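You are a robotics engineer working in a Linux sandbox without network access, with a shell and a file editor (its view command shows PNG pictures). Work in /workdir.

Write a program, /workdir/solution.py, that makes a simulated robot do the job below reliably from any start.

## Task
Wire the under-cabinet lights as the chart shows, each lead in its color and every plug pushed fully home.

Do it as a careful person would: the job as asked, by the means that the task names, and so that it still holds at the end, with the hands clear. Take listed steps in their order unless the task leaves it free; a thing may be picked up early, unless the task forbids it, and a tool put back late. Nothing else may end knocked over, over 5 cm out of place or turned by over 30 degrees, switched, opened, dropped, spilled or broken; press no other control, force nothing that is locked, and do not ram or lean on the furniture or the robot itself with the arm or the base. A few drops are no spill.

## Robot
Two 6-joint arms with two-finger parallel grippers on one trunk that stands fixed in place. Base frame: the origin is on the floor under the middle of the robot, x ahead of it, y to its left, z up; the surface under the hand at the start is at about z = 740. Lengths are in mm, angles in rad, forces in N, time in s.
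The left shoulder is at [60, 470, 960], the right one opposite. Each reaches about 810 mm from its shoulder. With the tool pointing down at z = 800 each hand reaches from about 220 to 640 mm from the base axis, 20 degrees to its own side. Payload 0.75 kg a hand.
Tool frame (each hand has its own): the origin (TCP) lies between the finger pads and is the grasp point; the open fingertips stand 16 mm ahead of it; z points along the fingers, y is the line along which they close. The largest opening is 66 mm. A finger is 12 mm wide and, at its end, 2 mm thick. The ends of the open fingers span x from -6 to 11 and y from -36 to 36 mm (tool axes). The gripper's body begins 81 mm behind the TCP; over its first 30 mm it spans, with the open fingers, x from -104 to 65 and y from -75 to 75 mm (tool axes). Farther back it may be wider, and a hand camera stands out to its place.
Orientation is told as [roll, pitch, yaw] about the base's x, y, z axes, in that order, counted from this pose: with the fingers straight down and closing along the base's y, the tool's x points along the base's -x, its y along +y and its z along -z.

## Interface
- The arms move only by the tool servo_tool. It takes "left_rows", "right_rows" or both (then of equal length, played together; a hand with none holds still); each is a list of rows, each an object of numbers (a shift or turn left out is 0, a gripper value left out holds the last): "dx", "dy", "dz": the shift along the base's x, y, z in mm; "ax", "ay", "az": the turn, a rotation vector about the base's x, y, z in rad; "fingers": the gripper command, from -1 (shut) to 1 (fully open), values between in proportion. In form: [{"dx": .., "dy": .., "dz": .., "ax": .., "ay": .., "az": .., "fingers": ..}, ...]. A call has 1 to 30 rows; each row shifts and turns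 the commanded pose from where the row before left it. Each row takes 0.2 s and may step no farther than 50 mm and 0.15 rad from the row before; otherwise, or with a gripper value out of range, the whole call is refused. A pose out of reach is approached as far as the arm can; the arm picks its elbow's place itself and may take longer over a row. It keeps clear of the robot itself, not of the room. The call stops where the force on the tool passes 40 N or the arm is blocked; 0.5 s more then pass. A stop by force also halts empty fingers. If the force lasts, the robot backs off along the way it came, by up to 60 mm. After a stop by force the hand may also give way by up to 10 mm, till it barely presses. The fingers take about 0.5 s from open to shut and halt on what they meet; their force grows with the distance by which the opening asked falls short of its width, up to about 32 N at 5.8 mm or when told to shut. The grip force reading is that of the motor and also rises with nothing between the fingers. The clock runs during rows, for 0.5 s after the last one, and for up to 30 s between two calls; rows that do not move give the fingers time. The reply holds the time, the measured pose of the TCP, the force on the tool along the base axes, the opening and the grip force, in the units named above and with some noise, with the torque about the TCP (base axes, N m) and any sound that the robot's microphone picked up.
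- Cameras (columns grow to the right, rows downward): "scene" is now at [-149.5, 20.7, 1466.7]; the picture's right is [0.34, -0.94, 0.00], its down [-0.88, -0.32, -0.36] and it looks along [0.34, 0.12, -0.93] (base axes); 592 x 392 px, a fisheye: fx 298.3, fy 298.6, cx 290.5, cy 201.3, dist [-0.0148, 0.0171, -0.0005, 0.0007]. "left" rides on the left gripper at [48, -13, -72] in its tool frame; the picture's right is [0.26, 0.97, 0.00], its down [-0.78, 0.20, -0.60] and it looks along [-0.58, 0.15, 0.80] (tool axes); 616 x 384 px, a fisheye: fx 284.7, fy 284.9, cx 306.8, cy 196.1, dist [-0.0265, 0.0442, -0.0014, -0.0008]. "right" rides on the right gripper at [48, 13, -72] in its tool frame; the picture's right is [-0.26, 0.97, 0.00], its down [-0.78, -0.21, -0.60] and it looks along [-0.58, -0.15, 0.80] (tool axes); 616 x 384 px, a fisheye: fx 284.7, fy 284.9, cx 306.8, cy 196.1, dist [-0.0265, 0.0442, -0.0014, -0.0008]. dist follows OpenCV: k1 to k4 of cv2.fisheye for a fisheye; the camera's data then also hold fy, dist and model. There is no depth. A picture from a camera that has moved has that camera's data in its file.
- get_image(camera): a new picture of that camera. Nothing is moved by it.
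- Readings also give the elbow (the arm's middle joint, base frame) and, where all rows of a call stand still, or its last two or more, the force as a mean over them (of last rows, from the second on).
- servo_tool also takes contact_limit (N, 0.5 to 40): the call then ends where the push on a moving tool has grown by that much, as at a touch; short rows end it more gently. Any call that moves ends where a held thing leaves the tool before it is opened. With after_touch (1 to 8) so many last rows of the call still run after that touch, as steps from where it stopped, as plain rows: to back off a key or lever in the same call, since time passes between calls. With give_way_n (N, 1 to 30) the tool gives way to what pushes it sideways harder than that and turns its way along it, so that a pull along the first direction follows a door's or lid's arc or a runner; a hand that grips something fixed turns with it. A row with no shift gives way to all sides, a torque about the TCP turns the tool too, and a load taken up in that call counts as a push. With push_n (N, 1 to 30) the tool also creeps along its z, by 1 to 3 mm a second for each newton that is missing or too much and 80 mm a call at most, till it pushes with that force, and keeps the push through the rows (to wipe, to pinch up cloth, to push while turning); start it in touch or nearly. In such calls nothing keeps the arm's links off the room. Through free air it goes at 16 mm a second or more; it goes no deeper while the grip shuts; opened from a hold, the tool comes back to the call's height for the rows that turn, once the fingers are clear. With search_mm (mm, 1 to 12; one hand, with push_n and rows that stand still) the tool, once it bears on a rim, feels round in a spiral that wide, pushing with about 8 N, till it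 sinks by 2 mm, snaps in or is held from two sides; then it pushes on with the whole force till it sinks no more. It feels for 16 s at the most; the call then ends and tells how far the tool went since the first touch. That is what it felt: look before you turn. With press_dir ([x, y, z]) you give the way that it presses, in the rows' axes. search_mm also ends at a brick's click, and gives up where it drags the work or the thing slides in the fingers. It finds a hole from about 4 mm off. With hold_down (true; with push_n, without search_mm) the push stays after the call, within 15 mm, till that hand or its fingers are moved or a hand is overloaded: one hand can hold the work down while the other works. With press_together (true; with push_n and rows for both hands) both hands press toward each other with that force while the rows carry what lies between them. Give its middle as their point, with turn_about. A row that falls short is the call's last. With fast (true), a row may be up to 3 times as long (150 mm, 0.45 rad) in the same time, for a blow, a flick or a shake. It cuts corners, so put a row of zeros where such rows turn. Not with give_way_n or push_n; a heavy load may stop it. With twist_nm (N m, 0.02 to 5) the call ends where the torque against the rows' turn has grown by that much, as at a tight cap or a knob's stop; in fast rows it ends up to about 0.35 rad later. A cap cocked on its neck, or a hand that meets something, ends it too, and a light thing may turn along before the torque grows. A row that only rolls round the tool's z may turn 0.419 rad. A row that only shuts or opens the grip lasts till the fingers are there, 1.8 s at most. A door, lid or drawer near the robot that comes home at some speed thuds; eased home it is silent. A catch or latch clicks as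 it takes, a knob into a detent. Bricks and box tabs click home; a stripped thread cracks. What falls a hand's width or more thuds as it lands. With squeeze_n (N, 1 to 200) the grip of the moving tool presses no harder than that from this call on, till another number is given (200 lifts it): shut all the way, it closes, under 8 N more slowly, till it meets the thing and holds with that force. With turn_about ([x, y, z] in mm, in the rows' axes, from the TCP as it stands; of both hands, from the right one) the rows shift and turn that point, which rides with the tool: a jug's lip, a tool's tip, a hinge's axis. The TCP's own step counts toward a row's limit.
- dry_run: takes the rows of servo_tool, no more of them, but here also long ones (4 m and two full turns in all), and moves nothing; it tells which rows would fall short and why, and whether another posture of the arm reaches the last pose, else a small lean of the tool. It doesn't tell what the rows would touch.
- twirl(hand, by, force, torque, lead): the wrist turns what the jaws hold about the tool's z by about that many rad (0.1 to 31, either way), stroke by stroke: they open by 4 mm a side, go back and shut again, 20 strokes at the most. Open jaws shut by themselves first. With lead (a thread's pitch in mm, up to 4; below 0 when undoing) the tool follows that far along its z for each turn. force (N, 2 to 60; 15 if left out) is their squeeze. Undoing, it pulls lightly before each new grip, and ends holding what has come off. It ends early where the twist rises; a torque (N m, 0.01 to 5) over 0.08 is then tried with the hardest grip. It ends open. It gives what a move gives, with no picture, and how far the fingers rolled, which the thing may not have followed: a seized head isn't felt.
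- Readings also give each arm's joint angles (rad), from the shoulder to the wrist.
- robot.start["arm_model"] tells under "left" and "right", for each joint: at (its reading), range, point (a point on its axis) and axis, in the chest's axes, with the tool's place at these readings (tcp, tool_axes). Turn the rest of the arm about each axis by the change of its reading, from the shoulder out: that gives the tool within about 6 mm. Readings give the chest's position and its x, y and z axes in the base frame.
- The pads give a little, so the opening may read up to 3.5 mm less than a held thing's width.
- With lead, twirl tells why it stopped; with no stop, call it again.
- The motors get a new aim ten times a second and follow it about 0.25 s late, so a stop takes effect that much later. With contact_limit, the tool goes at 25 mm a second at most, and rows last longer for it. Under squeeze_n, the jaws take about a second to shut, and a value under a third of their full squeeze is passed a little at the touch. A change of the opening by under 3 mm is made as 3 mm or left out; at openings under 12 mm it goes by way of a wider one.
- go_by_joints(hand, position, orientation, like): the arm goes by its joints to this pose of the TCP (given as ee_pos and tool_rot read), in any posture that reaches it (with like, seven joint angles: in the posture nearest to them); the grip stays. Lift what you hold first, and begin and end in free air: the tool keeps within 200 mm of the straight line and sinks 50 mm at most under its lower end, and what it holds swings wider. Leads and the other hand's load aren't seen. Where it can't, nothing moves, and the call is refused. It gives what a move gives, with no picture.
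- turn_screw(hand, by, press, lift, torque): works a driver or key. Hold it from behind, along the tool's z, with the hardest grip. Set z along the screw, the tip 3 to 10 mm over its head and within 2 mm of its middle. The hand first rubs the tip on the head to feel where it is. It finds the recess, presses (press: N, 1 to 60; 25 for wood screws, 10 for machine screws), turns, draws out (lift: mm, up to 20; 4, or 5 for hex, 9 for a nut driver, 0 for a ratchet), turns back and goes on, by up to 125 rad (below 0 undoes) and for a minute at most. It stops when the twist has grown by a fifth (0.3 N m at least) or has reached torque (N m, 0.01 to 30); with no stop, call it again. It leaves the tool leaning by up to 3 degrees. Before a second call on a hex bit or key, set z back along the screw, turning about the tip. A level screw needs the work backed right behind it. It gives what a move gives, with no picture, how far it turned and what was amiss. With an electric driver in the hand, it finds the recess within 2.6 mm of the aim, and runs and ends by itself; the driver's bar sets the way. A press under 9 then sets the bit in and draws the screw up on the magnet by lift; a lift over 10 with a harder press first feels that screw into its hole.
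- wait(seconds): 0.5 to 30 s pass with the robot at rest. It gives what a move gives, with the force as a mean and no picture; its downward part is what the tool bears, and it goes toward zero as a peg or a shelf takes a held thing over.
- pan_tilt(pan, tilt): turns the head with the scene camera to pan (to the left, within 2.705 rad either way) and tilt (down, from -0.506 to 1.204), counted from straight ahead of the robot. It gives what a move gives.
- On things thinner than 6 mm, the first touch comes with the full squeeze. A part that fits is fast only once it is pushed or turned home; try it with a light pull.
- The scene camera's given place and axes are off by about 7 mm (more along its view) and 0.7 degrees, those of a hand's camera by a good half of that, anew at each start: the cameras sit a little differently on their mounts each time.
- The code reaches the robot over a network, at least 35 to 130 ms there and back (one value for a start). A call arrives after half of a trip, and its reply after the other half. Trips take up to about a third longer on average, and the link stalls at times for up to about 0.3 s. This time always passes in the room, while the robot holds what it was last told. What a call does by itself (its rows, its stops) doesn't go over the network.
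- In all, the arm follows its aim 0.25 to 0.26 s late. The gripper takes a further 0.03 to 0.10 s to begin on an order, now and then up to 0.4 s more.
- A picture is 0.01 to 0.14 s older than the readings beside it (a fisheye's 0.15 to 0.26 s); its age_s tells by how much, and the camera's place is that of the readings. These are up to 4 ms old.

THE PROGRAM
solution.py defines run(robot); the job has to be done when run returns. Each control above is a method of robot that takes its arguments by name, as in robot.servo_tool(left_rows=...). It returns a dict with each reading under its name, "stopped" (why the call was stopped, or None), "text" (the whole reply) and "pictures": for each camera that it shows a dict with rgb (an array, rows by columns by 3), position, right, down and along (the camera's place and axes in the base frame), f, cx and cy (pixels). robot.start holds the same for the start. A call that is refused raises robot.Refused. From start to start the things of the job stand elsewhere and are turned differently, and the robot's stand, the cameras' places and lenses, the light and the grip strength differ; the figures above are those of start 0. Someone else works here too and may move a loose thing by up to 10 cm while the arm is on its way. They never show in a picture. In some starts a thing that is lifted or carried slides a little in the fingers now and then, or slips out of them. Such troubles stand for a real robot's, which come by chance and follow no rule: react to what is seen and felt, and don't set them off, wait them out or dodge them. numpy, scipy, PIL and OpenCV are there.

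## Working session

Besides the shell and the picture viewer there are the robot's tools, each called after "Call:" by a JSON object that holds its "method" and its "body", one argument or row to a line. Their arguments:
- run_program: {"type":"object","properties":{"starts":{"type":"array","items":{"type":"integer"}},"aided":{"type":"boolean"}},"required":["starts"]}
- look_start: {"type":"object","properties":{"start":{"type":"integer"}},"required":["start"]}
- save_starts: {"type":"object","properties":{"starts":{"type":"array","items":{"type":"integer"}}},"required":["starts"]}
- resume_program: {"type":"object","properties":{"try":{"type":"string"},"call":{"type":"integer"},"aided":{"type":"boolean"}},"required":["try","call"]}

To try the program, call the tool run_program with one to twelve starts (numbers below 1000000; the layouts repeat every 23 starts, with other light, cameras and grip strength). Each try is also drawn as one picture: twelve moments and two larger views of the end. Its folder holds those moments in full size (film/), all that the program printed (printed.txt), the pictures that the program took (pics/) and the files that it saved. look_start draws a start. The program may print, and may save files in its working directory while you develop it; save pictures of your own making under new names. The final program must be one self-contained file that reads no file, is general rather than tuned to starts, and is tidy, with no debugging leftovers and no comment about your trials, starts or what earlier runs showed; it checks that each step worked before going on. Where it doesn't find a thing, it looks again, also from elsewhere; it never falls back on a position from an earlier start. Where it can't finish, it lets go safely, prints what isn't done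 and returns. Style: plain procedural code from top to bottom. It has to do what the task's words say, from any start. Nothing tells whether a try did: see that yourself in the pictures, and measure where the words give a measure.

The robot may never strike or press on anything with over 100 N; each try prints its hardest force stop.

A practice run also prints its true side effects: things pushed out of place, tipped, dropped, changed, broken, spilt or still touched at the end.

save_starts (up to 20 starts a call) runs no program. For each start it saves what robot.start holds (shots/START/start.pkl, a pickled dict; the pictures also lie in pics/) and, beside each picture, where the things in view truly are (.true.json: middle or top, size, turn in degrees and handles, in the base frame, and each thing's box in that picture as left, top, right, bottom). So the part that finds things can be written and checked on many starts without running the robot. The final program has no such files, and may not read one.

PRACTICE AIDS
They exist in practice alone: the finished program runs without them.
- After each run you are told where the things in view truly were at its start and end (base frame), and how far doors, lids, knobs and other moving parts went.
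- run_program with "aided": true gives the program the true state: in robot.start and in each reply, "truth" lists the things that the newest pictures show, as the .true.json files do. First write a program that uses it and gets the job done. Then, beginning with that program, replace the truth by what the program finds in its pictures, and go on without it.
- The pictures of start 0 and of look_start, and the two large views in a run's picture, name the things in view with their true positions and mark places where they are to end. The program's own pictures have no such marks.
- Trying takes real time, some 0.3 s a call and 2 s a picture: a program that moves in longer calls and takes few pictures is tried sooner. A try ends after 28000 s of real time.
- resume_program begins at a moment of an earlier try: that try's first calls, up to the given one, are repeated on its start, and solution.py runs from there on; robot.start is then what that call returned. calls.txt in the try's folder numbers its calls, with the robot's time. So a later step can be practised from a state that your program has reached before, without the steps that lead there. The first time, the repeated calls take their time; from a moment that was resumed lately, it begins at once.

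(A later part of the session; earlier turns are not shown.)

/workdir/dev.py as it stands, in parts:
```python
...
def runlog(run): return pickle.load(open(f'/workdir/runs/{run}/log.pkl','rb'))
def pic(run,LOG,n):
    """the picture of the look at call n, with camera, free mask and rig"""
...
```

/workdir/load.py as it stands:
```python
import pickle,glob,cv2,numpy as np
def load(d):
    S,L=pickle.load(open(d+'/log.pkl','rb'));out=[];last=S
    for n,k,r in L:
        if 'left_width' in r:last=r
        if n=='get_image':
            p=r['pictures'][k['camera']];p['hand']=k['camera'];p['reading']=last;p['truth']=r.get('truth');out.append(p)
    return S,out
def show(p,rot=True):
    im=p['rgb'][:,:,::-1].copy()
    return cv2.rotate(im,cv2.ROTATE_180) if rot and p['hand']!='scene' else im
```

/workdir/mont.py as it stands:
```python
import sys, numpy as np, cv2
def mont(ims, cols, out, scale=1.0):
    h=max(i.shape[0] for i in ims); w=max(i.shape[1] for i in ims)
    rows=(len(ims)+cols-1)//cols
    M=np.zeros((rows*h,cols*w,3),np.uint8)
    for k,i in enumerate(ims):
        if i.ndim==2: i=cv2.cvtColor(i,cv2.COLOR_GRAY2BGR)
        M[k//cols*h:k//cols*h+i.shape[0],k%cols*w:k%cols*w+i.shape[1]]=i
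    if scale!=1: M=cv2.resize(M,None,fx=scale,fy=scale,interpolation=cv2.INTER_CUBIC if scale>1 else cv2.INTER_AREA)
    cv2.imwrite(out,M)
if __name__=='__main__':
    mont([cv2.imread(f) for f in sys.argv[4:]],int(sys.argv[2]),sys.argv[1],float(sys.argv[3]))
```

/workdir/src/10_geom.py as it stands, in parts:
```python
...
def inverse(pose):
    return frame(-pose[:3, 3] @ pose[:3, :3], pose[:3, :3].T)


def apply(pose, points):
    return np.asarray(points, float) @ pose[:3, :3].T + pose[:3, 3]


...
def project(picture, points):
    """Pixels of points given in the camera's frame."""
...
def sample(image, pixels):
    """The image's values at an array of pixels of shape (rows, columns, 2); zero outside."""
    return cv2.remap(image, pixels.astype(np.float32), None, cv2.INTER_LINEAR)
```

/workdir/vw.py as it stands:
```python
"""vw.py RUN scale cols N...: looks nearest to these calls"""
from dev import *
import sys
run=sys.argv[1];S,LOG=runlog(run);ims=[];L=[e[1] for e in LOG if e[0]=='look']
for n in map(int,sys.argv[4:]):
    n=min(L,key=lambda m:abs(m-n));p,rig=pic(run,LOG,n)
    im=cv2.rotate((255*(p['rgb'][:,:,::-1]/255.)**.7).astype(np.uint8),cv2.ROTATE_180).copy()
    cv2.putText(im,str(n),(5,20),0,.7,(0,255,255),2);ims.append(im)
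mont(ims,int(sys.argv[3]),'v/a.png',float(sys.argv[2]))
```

View /workdir/runs/019_start18/film.png

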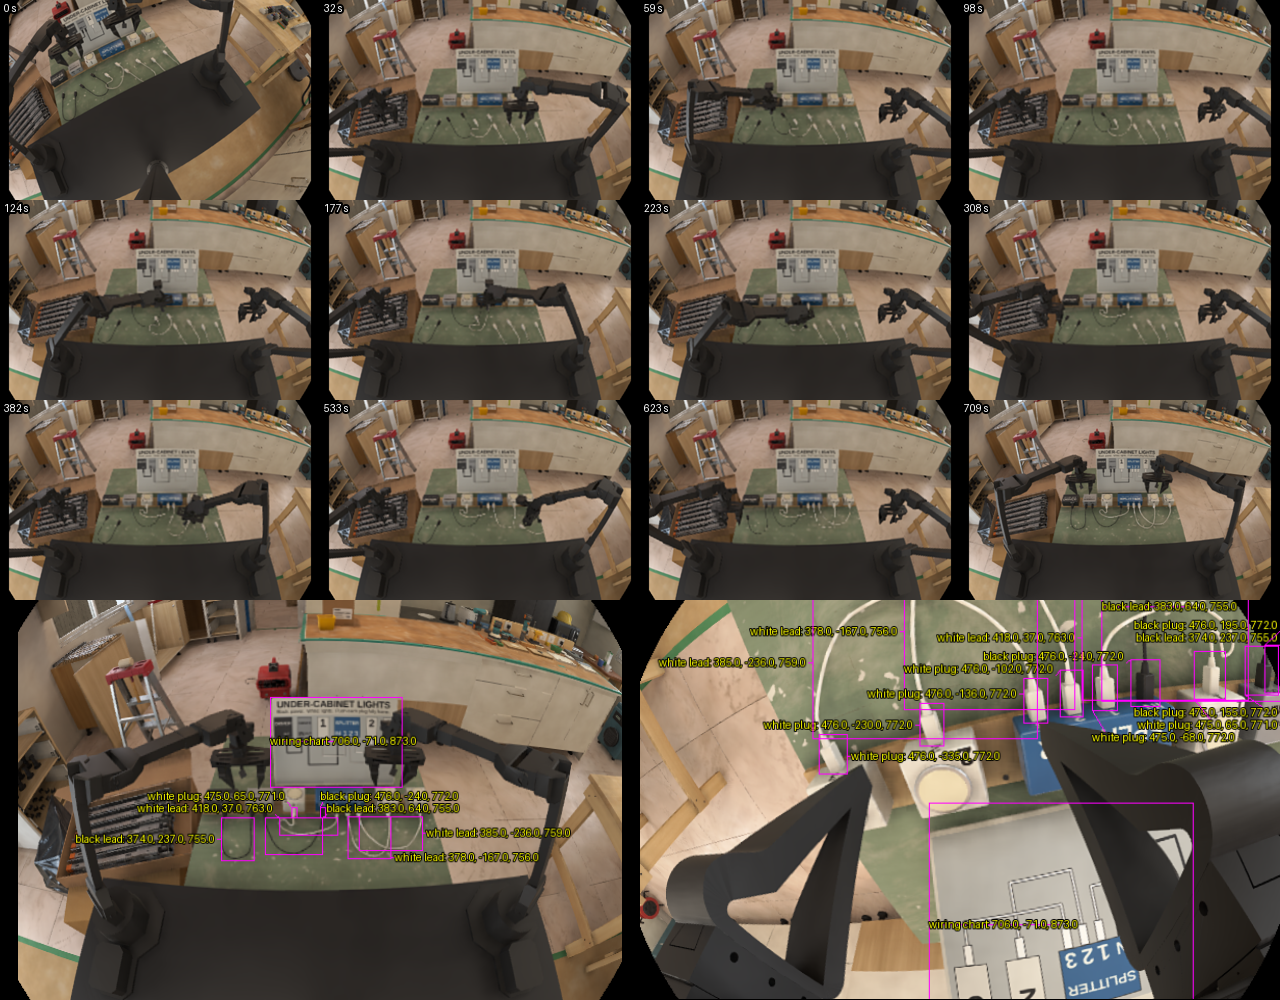

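```bash
cd /workdir && show(){ awk -v a=$2 -v b=$3 '{n=$2+0} n>=a && n<=b' runs/019_start$1/printed.txt | grep -v '^bench' | cut -c1-210; echo; }; show 15 80 84; show 15 101 104; show 18 428 431; show 5 464 484; show 16 436 475; show 12 404 425
```

```text
    look 80 r [-253.8 -258.6  162.7] 77 0.91 jump [ 0.4 -0.1  1. ] [ 0.1 -0.1 -0. ] 
  plan 80 p ('splitter', '3') [-161.8 -169.4  -25. ] (np.float64(2.2720420809440056), 'right', np.float64(0.3490658503988659), 0, 28.0) None
    move 82 r [-275.7 -523.4  163. ] MISS [-3.1 -9.  -8.8] [ 0.4  1.4 -0.2] [ 0.2 -0.5  2.4  0.   1.2  0.3]

    look 101 r [-252.2 -262.6  162.7] 75 0.87 jump [0.4 0.  0.8] [ 0.1 -0.1 -0.1] 
  plan 101 p ('splitter', '3') [-162.  -169.4  -25. ] (np.float64(4.437273769080315), 'right', np.float64(0.4537856055185257), 3, 28.0) None
    move 103 r [-275.7 -523.4  163. ] MISS [-2.6 -8.4 -7.5] [ 0.4  1.4 -0.1] [ 0.2 -0.5  2.4  0.   1.1  0.3]
    move 104 l [-255.   -40.1  160. ] MISS [ 0.4 -7.7  9.6] [-1.2 -0.1  0.3] [1.  0.5 1.3 0.2 1.5 0.9]

    look 428 r [-252.7 -262.8  164.9] 30 0.87 jump [0.2 0.2 0.3] [ 0.1 -0.  -0. ] 
  plan 428 p ('splitter', '3') [-155.4 -193.5  -25. ] (np.float64(1.3952500581742928), 'right', np.float64(0.24434609527920614), 0, 28.0) None
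    move 431 l [-250.9  115.4  160. ] MISS [-4.  -7.9  9.6] [-1.   0.  -0.1] [1.1 0.4 1.4 0.2 1.4 1.1]

    look 464 r [-230.  -259.4  163.8] 29 0.86 jump [ 0.1 -0.3  0.3] [ 0.  -0.1 -0. ] 
  plan 464 p ('driver', 'OUT') [-141.3  377.   -25. ] (np.float64(0.22378677767294547), 'left', np.float64(0.3490658503988659), 0, 28.0) None
    look 468 l [-157.4  367.1   35.9] 15 0.89 jump [-0.4  0.7 -0.3] [0.1 0.1 0.1] NOT
  sight 468 [-140.9  376.4  -25. ] [41.3  0.8 -0. ] 0.65|0.90 32 0.65
    look 471 l [-147.   371.4    6.5] 4 0.74 jump [-0.7  0.3 -0.5] [0.  0.1 0. ] NOT
  sight 471 [-141.2  376.6  -25.1] [41.4  0.8 -0. ] 0.47|0.84 23 0.47
  down 473 l [ 1.2  0.3  0.6  0.  -0.   0. ]
  shut 474 l 13.0
  back 474 l 0.0
    look 477 l [-144.5  377.7   21. ] 10 0.73 jump [-1.   0.4 -0.1] [0.  0.1 0.1] NOT
  held 477 [ 2.4 -0.  12.6] pitch 19.9 | [-0.1 -0.  -0.3] [ 0.1  0.1 -0.1] 19 0.79 | [ 1.   0.2 -1.1] [-0.   0.2  0.1] 21 0.89 13.0
  done 478 l ('driver', 'OUT') False

    look 436 r [-256.  -261.1  163.1] 32 0.73 jump [-0.3 -0.2  0.4] [0.1 0.  0.1] 
  plan 436 p ('splitter', '3') [-143.5  -94.7  -25. ] (np.float64(1.0335707798374576), 'right', np.float64(0.3490658503988659), 3, 28.0) None
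    look 439 r [-160.2  -98.4   34. ] 68 0.79 jump [ 0.8 -0.   1.3] [ 0.1 -0.1 -0.2] 
  sight 439 [-143.7  -94.2  -24.9] [-4.4 -0.1  0. ] 0.86|0.87 43 0.86
    look 442 r [-150.2  -94.6    6.3] 36 0.88 jump [-0.2  0.3 -0.1] [-0. -0.  0.] 
  sight 442 [-144.1  -94.2  -24.9] [-4.   0.8  0. ] 0.90|0.88 44 0.90
  down 444 r [ 0.4  0.8 -0.2 -0.  -0.  -0. ]
  shut 445 r 13.3
  back 445 r 0.0
    look 448 r [-141.   -93.9   17.9] 14 0.67 jump [ 0.  -0.5 -0.2] [-0.1  0.   0. ] NOT
  held 448 [ 6.2  0.  12.1] pitch 19.8 | [ 0.  -0.2  0. ] [0.  0.  0.3] 0 0.00 | [6.7 0.1 6.2] [ 0.1  0.6 -0.2] 12 0.56 13.3
    look 451 r [-58.6 -70.2   3.5] 74 0.86 jump [-0.4  0.5  0.2] [ 0.  -0.   0.2] 
  held 451 [-2.2  0.1  8.6] pitch 20.4 | [0.  0.1 0. ] [ 0.1  0.  -0.2] 13 0.65 | [ 1.7 -0.2 -0.9] [-0.   0.3 -0.4] 12 0.51 12.9
    look 454 r [-37.4 -67.    7.5] 82 0.84 jump [0.5 0.1 0. ] [ 0.  -0.  -0.1] 
  held 454 [-2.2  0.1  8.6] pitch 20.4 | [0.  0.1 0. ] [ 0.   0.  -0.1] 13 0.65 | [ 2.3 -0.3 -1.2] [-0.   0.6 -0.5] 14 0.59 12.9
  aimed 462 r [-8.4  0.7 -2.4]
  STOP 463 stopped in row 2 (right hand): the force on the tool passed its limit at 40 N (the readings are from after the stop); the commanded pose is now the measured one
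    move 463 r [-26.  -69.1   7.2] MISS [ 9.8 -2.2  3.1] [ 0.2 -1.2  0.3] [ 0.7  0.8  1.3 -0.2  0.7  1. ]
  push 464 r 5 [-7.7  2.1 -4.1] [-26.9, -13.1, 7.0] 0
  eased 465 r [-8.1  2.4 -4.3]
    look 468 r [-57.5 -70.9   2.5] 74 0.84 jump [-0.5  0.1 -0.2] [-0.   0.   0.1] 
  held 468 [-2.2  0.1  8.6] pitch 20.4 | [0.1 0.1 0.2] [ 0. -0. -0.] 13 0.68 | [ 4.6 -0.5 -2. ] [-0.1  1.8 -0.4] 19 0.74 12.9
    look 471 r [-38.3 -70.5   9.6] 84 0.85 jump [0.7 0.1 0.1] [ 0.  -0.1 -0.1] 
  held 471 [-2.2  0.1  8.6] pitch 20.4 | [0.1 0.  0.2] [ 0.  -0.   0.1] 13 0.68 | [ 4.7 -0.5 -2. ] [-0.   1.6 -0.3] 20 0.80 12.9

    look 404 r [-247.3 -260.3  163.1] 28 0.69 jump [-0.4 -0.1  0.1] [0.1 0.1 0. ] 
  plan 404 p ('splitter', 'IN') [-144.3   54.5  -25. ] (np.float64(2.1656559485021685), 'left', np.float64(0.3490658503988659), 3, 28.0) None
    look 408 l [-160.6   56.5   30. ] 41 0.77 jump [-0.2  0.6 -0.1] [0.2 0.  0.2] 
  sight 408 [-144.4   55.4  -25.1] [12.9  1.1  0. ] 0.83|0.79 41 0.83
    look 411 l [-150.3   54.9    5.9] 33 0.77 jump [ 0.3  0.1 -0.1] [0. 0. 0.] 
  sight 411 [-144.3   55.6  -25. ] [13.1  0.6 -0. ] 0.60|0.70 29 0.60
  down 413 l [-0.7  0.4  0.   0.  -0.  -0. ]
  shut 414 l 13.0
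  back 414 l 0.0
    move 415 l [-139.9   54.9   23.6] MISS [-1.  -2.7  9.2] [-0.9 -0.2 -0.3] [ 1.1  0.6  1.6 -0.5  0.8  1.7]
    look 417 l [-138.7   57.5   14.8] 71 0.89 jump [-0.  -0.  -0.1] [-0.  0.  0.] 
  held 417 [ 7.   0.  11.6] pitch 19.9 | [-0.  -0.1 -0.1] [ 0.  -0.   0.2] 1 0.04 | [14.4 -0.7  0.2] [  0.1 -11.4   0.1] 14 0.66 13.0
    look 420 l [-59.7  44.5  17.2] 231 0.78 jump [ 0.4 -0.5  0.1] [-0.1 -0.1 -0.1] 
  held 420 [-6.5 -0.7 16.3] pitch 8.5 | [0.1 0.2 0.1] [-0.1 -0.   0.1] 8 0.38 | [3.6 0.1 0.9] [-0.   3.8  0.1] 11 0.50 13.0
    look 423 l [-43.5  43.5  14.9] 225 0.81 jump [ 0.1 -0.1 -0.3] [ 0.  -0.1 -0. ] 
  held 423 [-6.5 -0.7 16.3] pitch 8.5 | [-0.   0.3  0. ] [-0.1 -0.   0.2] 7 0.33 | [3.3 0.  2. ] [ 0.  -3.6 -0. ] 11 0.46 13.0
  aimed 425 l [-3.4 -0.2 -0. ]
```

```bash
cd /workdir && python3 vw.py 019_start16 1 3 442 448 451 454 468 502 && cp v/a.png v/b.png && python3 vw.py 019_start12 1 3 411 417 420 423 431 452; python3 - <<'E'
import pickle
for run,a,b in (('019_start15',80,84),('019_start18',428,431),('019_start5',476,480)):
    S,LOG=pickle.load(open(f'/workdir/runs/{run}/log.pkl','rb'))
    for e in LOG:
        if a<e[1]<=b and e[0]=='move': print(run,e[1],e[2],e[3].round(2),e[4].round(3),e[6].round(2))
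        if a<e[1]<=b and e[0]=='call': print(run,e[1],e[2],[ (k,len(v)) for k,v in e[3].items() if 'rows' in k],e[4]['stopped'],[l for l in e[4]['text'].split('\n') if 'reach' in l])
E
```

```text
019_start15 81 servo_tool [('right_rows', 13)] None []
019_start15 81 right [ 0.79  5.08  1.14 -0.   -0.03 -0.01] [-0.019 -0.002  0.004  0.065  0.02  -0.082] [ 0.84  0.45  1.87  0.18  0.48 -0.13]
019_start15 82 servo_tool [('right_rows', 12)] None []
019_start15 82 right [-3.15 -8.96 -8.79  0.01  0.03 -0.  ] [ 0.052 -0.015 -0.021 -0.012  0.012  0.055] [ 0.17 -0.46  2.41  0.05  1.15  0.26]
019_start15 83 servo_tool [('left_rows', 10)] None []
019_start15 83 left [ 2.15 -1.01  8.29 -0.02  0.    0.  ] [ 0.008  0.01   0.011 -0.013 -0.007  0.006] [1.   0.55 1.23 0.23 1.51 0.96]
019_start15 84 servo_tool [('left_rows', 1)] None []
019_start18 429 servo_tool [('right_rows', 12)] None []
019_start18 429 right [ 1.91  1.84  2.65 -0.01 -0.02 -0.01] [-0.019  0.009 -0.     0.067  0.014 -0.088] [ 0.57  0.16  2.37  0.33  0.38 -0.58]
019_start18 430 servo_tool [('right_rows', 9)] None []
019_start18 430 right [-1.34 -2.95 -0.98  0.01  0.01 -0.  ] [ 0.028 -0.001 -0.003 -0.013 -0.004  0.031] [ 0.17 -0.54  2.5   0.05  1.14  0.18]
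019_start18 431 servo_tool [('left_rows', 10)] None []
019_start18 431 left [-4.04 -7.86  9.63 -0.02  0.   -0.  ] [-0.012  0.002  0.031 -0.008 -0.016 -0.012] [1.09 0.44 1.42 0.2  1.36 1.05]
019_start5 477 get_image [] None []
019_start5 478 servo_tool [('left_rows', 14)] None []
019_start5 478 left [ 2.32  2.05  2.52  0.02 -0.01  0.  ] [-0.005  0.004  0.004  0.091 -0.005 -0.091] [0.07 0.33 2.25 0.02 0.25 0.18]
019_start5 479 servo_tool [('left_rows', 1)] None []
019_start5 479 left [ 0.62 -0.75  2.78 -0.01 -0.01 -0.  ] [ 0.003  0.01  -0.006 -0.042  0.01   0.043] [ 0.08  0.31  2.29 -0.03  0.24  0.24]
019_start5 480 servo_tool [('left_rows', 15)] None []
019_start5 480 left [ 0.05 -1.5  -4.46 -0.01 -0.   -0.  ] [ 0.003 -0.015 -0.004  0.035  0.025 -0.038] [ 0.2   0.2   2.51 -0.84  0.4   1.84]
```

View /workdir/v/b.png

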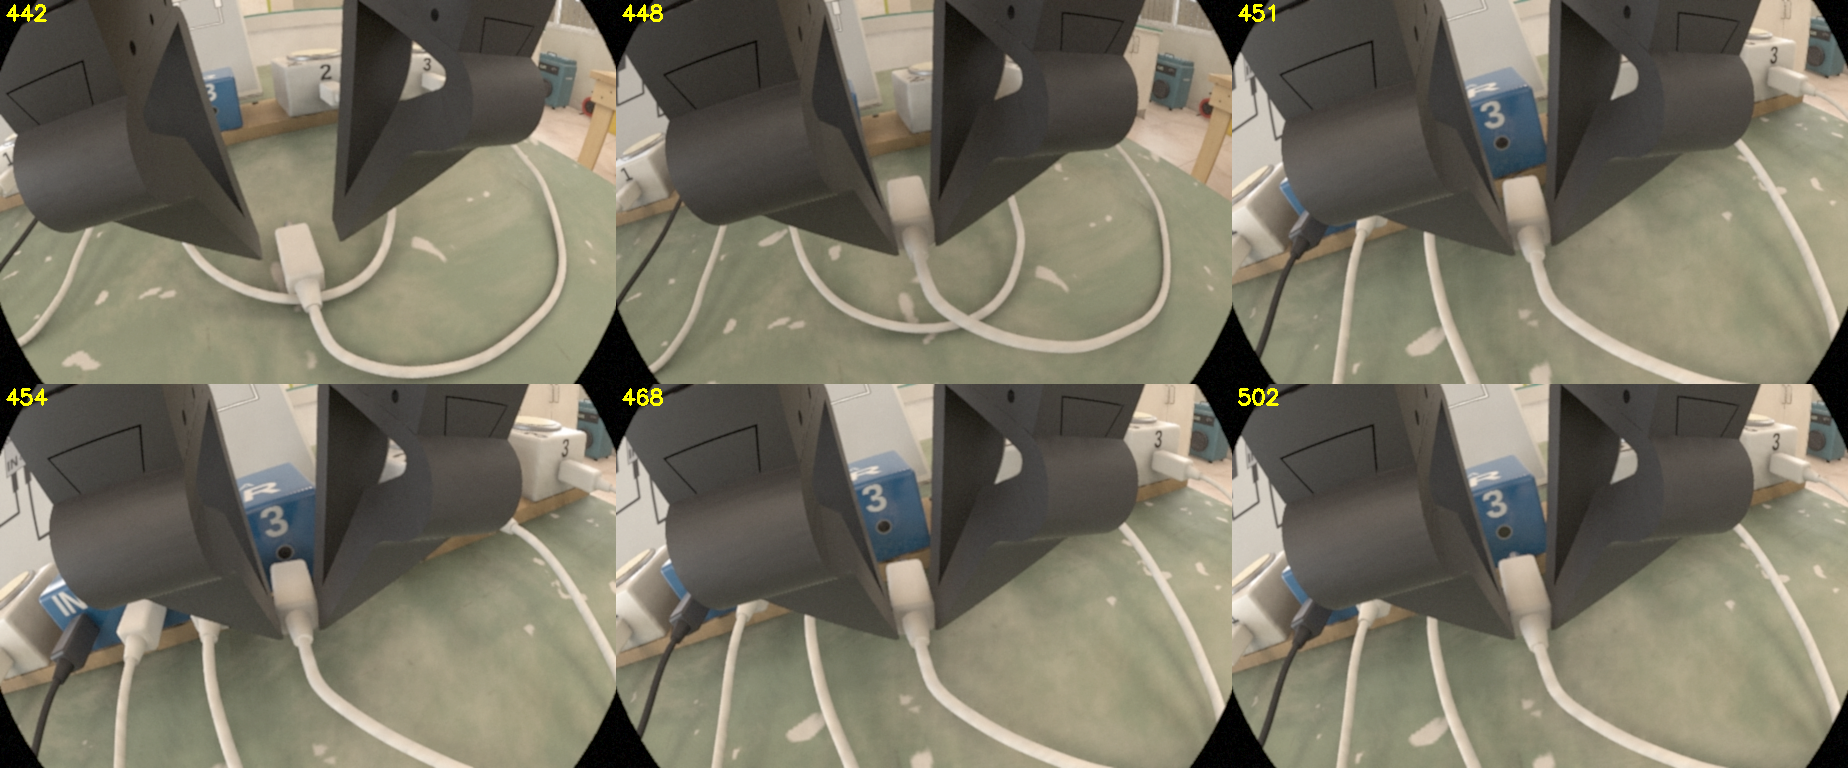

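View /workdir/v/a.png

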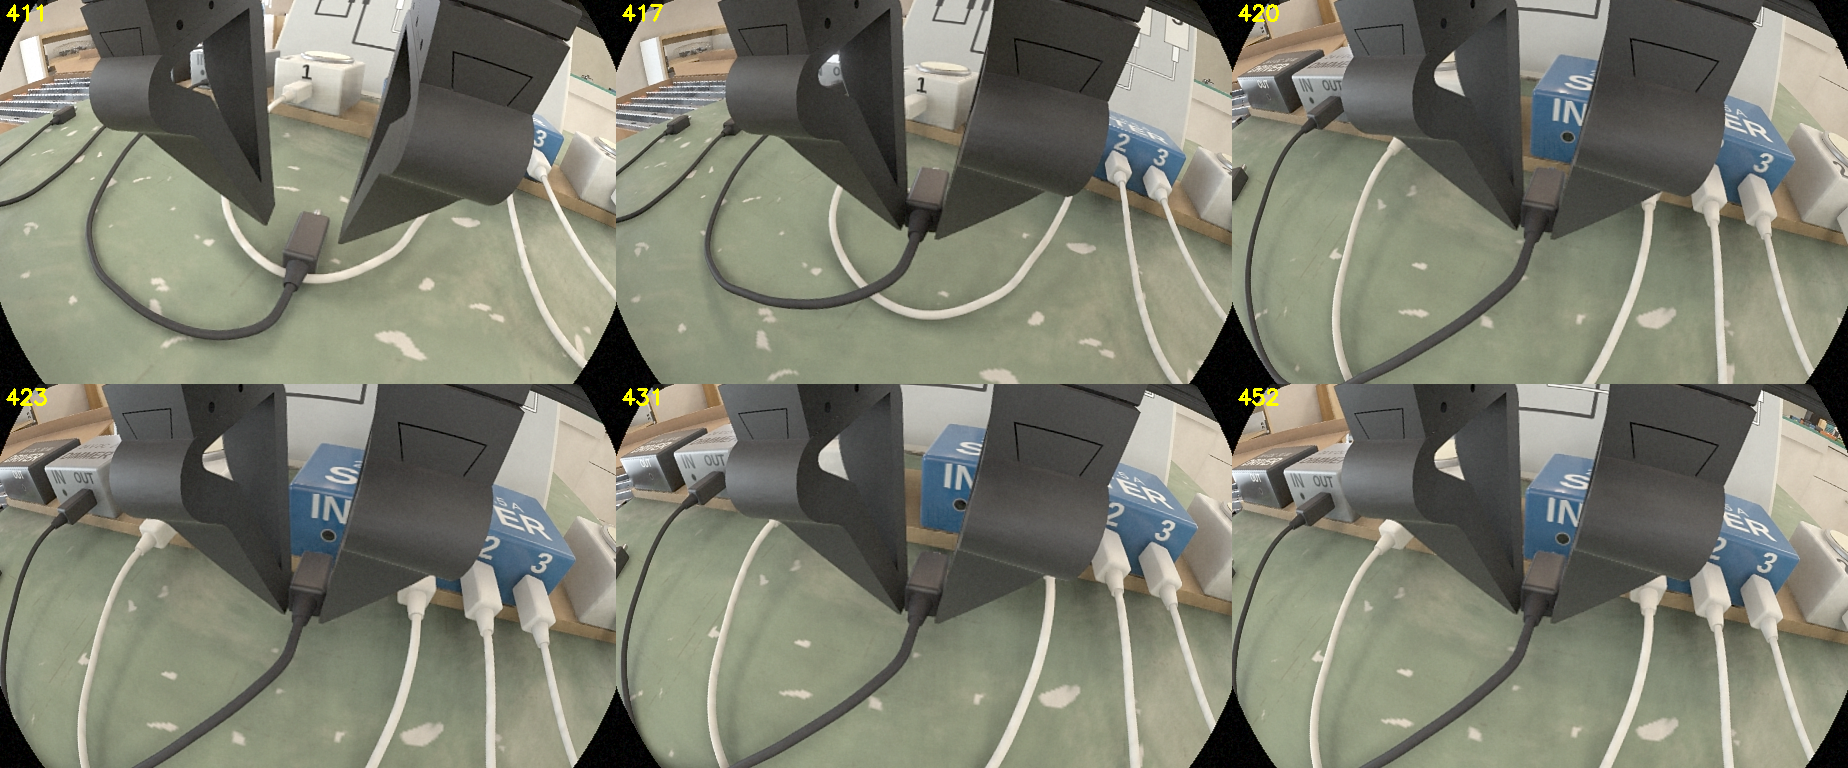

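```bash
cd /workdir && ls runs/019_start14 runs/019_start14/film | head -40; cat > t23.py <<'E'
import pickle,glob,numpy as np
np.set_printoptions(precision=1,suppress=True)
low={14:['li3'],15:['sp1','sp2','sp3'],16:['diOUT','sp3'],17:[],18:['drOUT','li1'],19:['sp2'],20:['sp2','li2'],21:['sp3'],22:['sp2','sp1'],5:['li1','sp2','li2','sp3'],10:['sp2','sp3'],12:['drOUT','li2','sp3']}
out={14:[],15:[],16:[],17:['sp2','sp3'],18:['diOUT','sp1'],19:['spIN','li1','sp1'],20:['sp3'],21:['diOUT','sp1','li3'],22:['li3'],5:['spIN'],10:['li2'],12:['li1']}
R=[]
for k in low:
    S,LOG=pickle.load(open(f'runs/019_start{k}/log.pkl','rb'));d={}
    for e in LOG:
        if e[0]=='push': p=e
        if e[0]=='eased': ea=e
        if e[0]=='done' and e[4]: d[e[3]]=[p[6],p[4][2],ea[3][2],p[5][0],p[5][2]]
        if e[0]=='socket':
            n=e[3][0][:2]+e[3][1];r=e[4] if e[5][2]<=e[4][2]+.05 else e[5]
            R.append([2 if n in low[k] else 1 if n in out[k] else 0,*d[e[3]],*r[0]])
R=np.array(R)
for c in (0,1,2):
    a=R[R[:,0]==c];print(c,len(a),'lean6 share %.2f'%(a[:,1]>=6).mean(),'pinz,easedz,Fx,Fz,vis xyz',a[:,2:].mean(0),a[:,2:].std(0))
E
python3 t23.py
```

```text
runs/019_start14:
calls.txt
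film
film.png
log.pkl
pics
printed.txt
solution.py

runs/019_start14/film:
00_0s.png
01_20s.png
02_59s.png
03_80s.png
04_122s.png
05_156s.png
06_223s.png
07_276s.png
08_382s.png
09_471s.png
10_615s.png
11_667s.png
0 82 lean6 share 0.39 pinz,easedz,Fx,Fz,vis xyz [  0.4   0.7 -12.2   2.   -0.    0.1  -0. ] [0.8 0.8 3.9 2.1 0.4 0.2 0.1]
1 15 lean6 share 0.67 pinz,easedz,Fx,Fz,vis xyz [  0.6   0.9 -12.4   1.7  -0.4   0.   -0.1] [0.6 0.6 4.  2.2 0.3 0.5 0.1]
2 23 lean6 share 0.91 pinz,easedz,Fx,Fz,vis xyz [  0.8   1.1 -11.2   0.9  -0.7   0.1  -0.2] [0.7 0.6 4.4 1.9 0.2 0.1 0.1]
```

```bash
cd /workdir && cat > t24.py <<'E'
from dev import *
ims=[]
for run in ['016_start6','016_start9','019_start10','019_start12','016_start13','019_start14','019_start16','019_start17','019_start18','019_start20','019_start21','019_start22']:
    S,LOG=runlog(run);best=(0,None)
    y,z=np.meshgrid(np.linspace(290,-230,620),np.linspace(230,-20,300));pts=np.stack([0*y+225,y,z],-1)
    looks=[e[1] for e in LOG if e[0]=='socket']+[e[1] for e in LOG if e[0]=='sight'][::2]
    for n in looks:
        p,rig=pic(run,LOG,n);px=project(p,apply(inverse(p['camera']),pts))
        cover=sample(p['free'],px)[90:280,150:480].mean()
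        if cover>best[0]: best=(cover,sample(p['rgb'],px)[:,:,::-1].copy())
    im=best[1];cv2.putText(im,run[4:],(3,16),0,.6,(0,255,255),2);ims.append(im)
mont(ims,3,'v/a.png',1)
E
python3 t24.py
```

```text
(no output)
```

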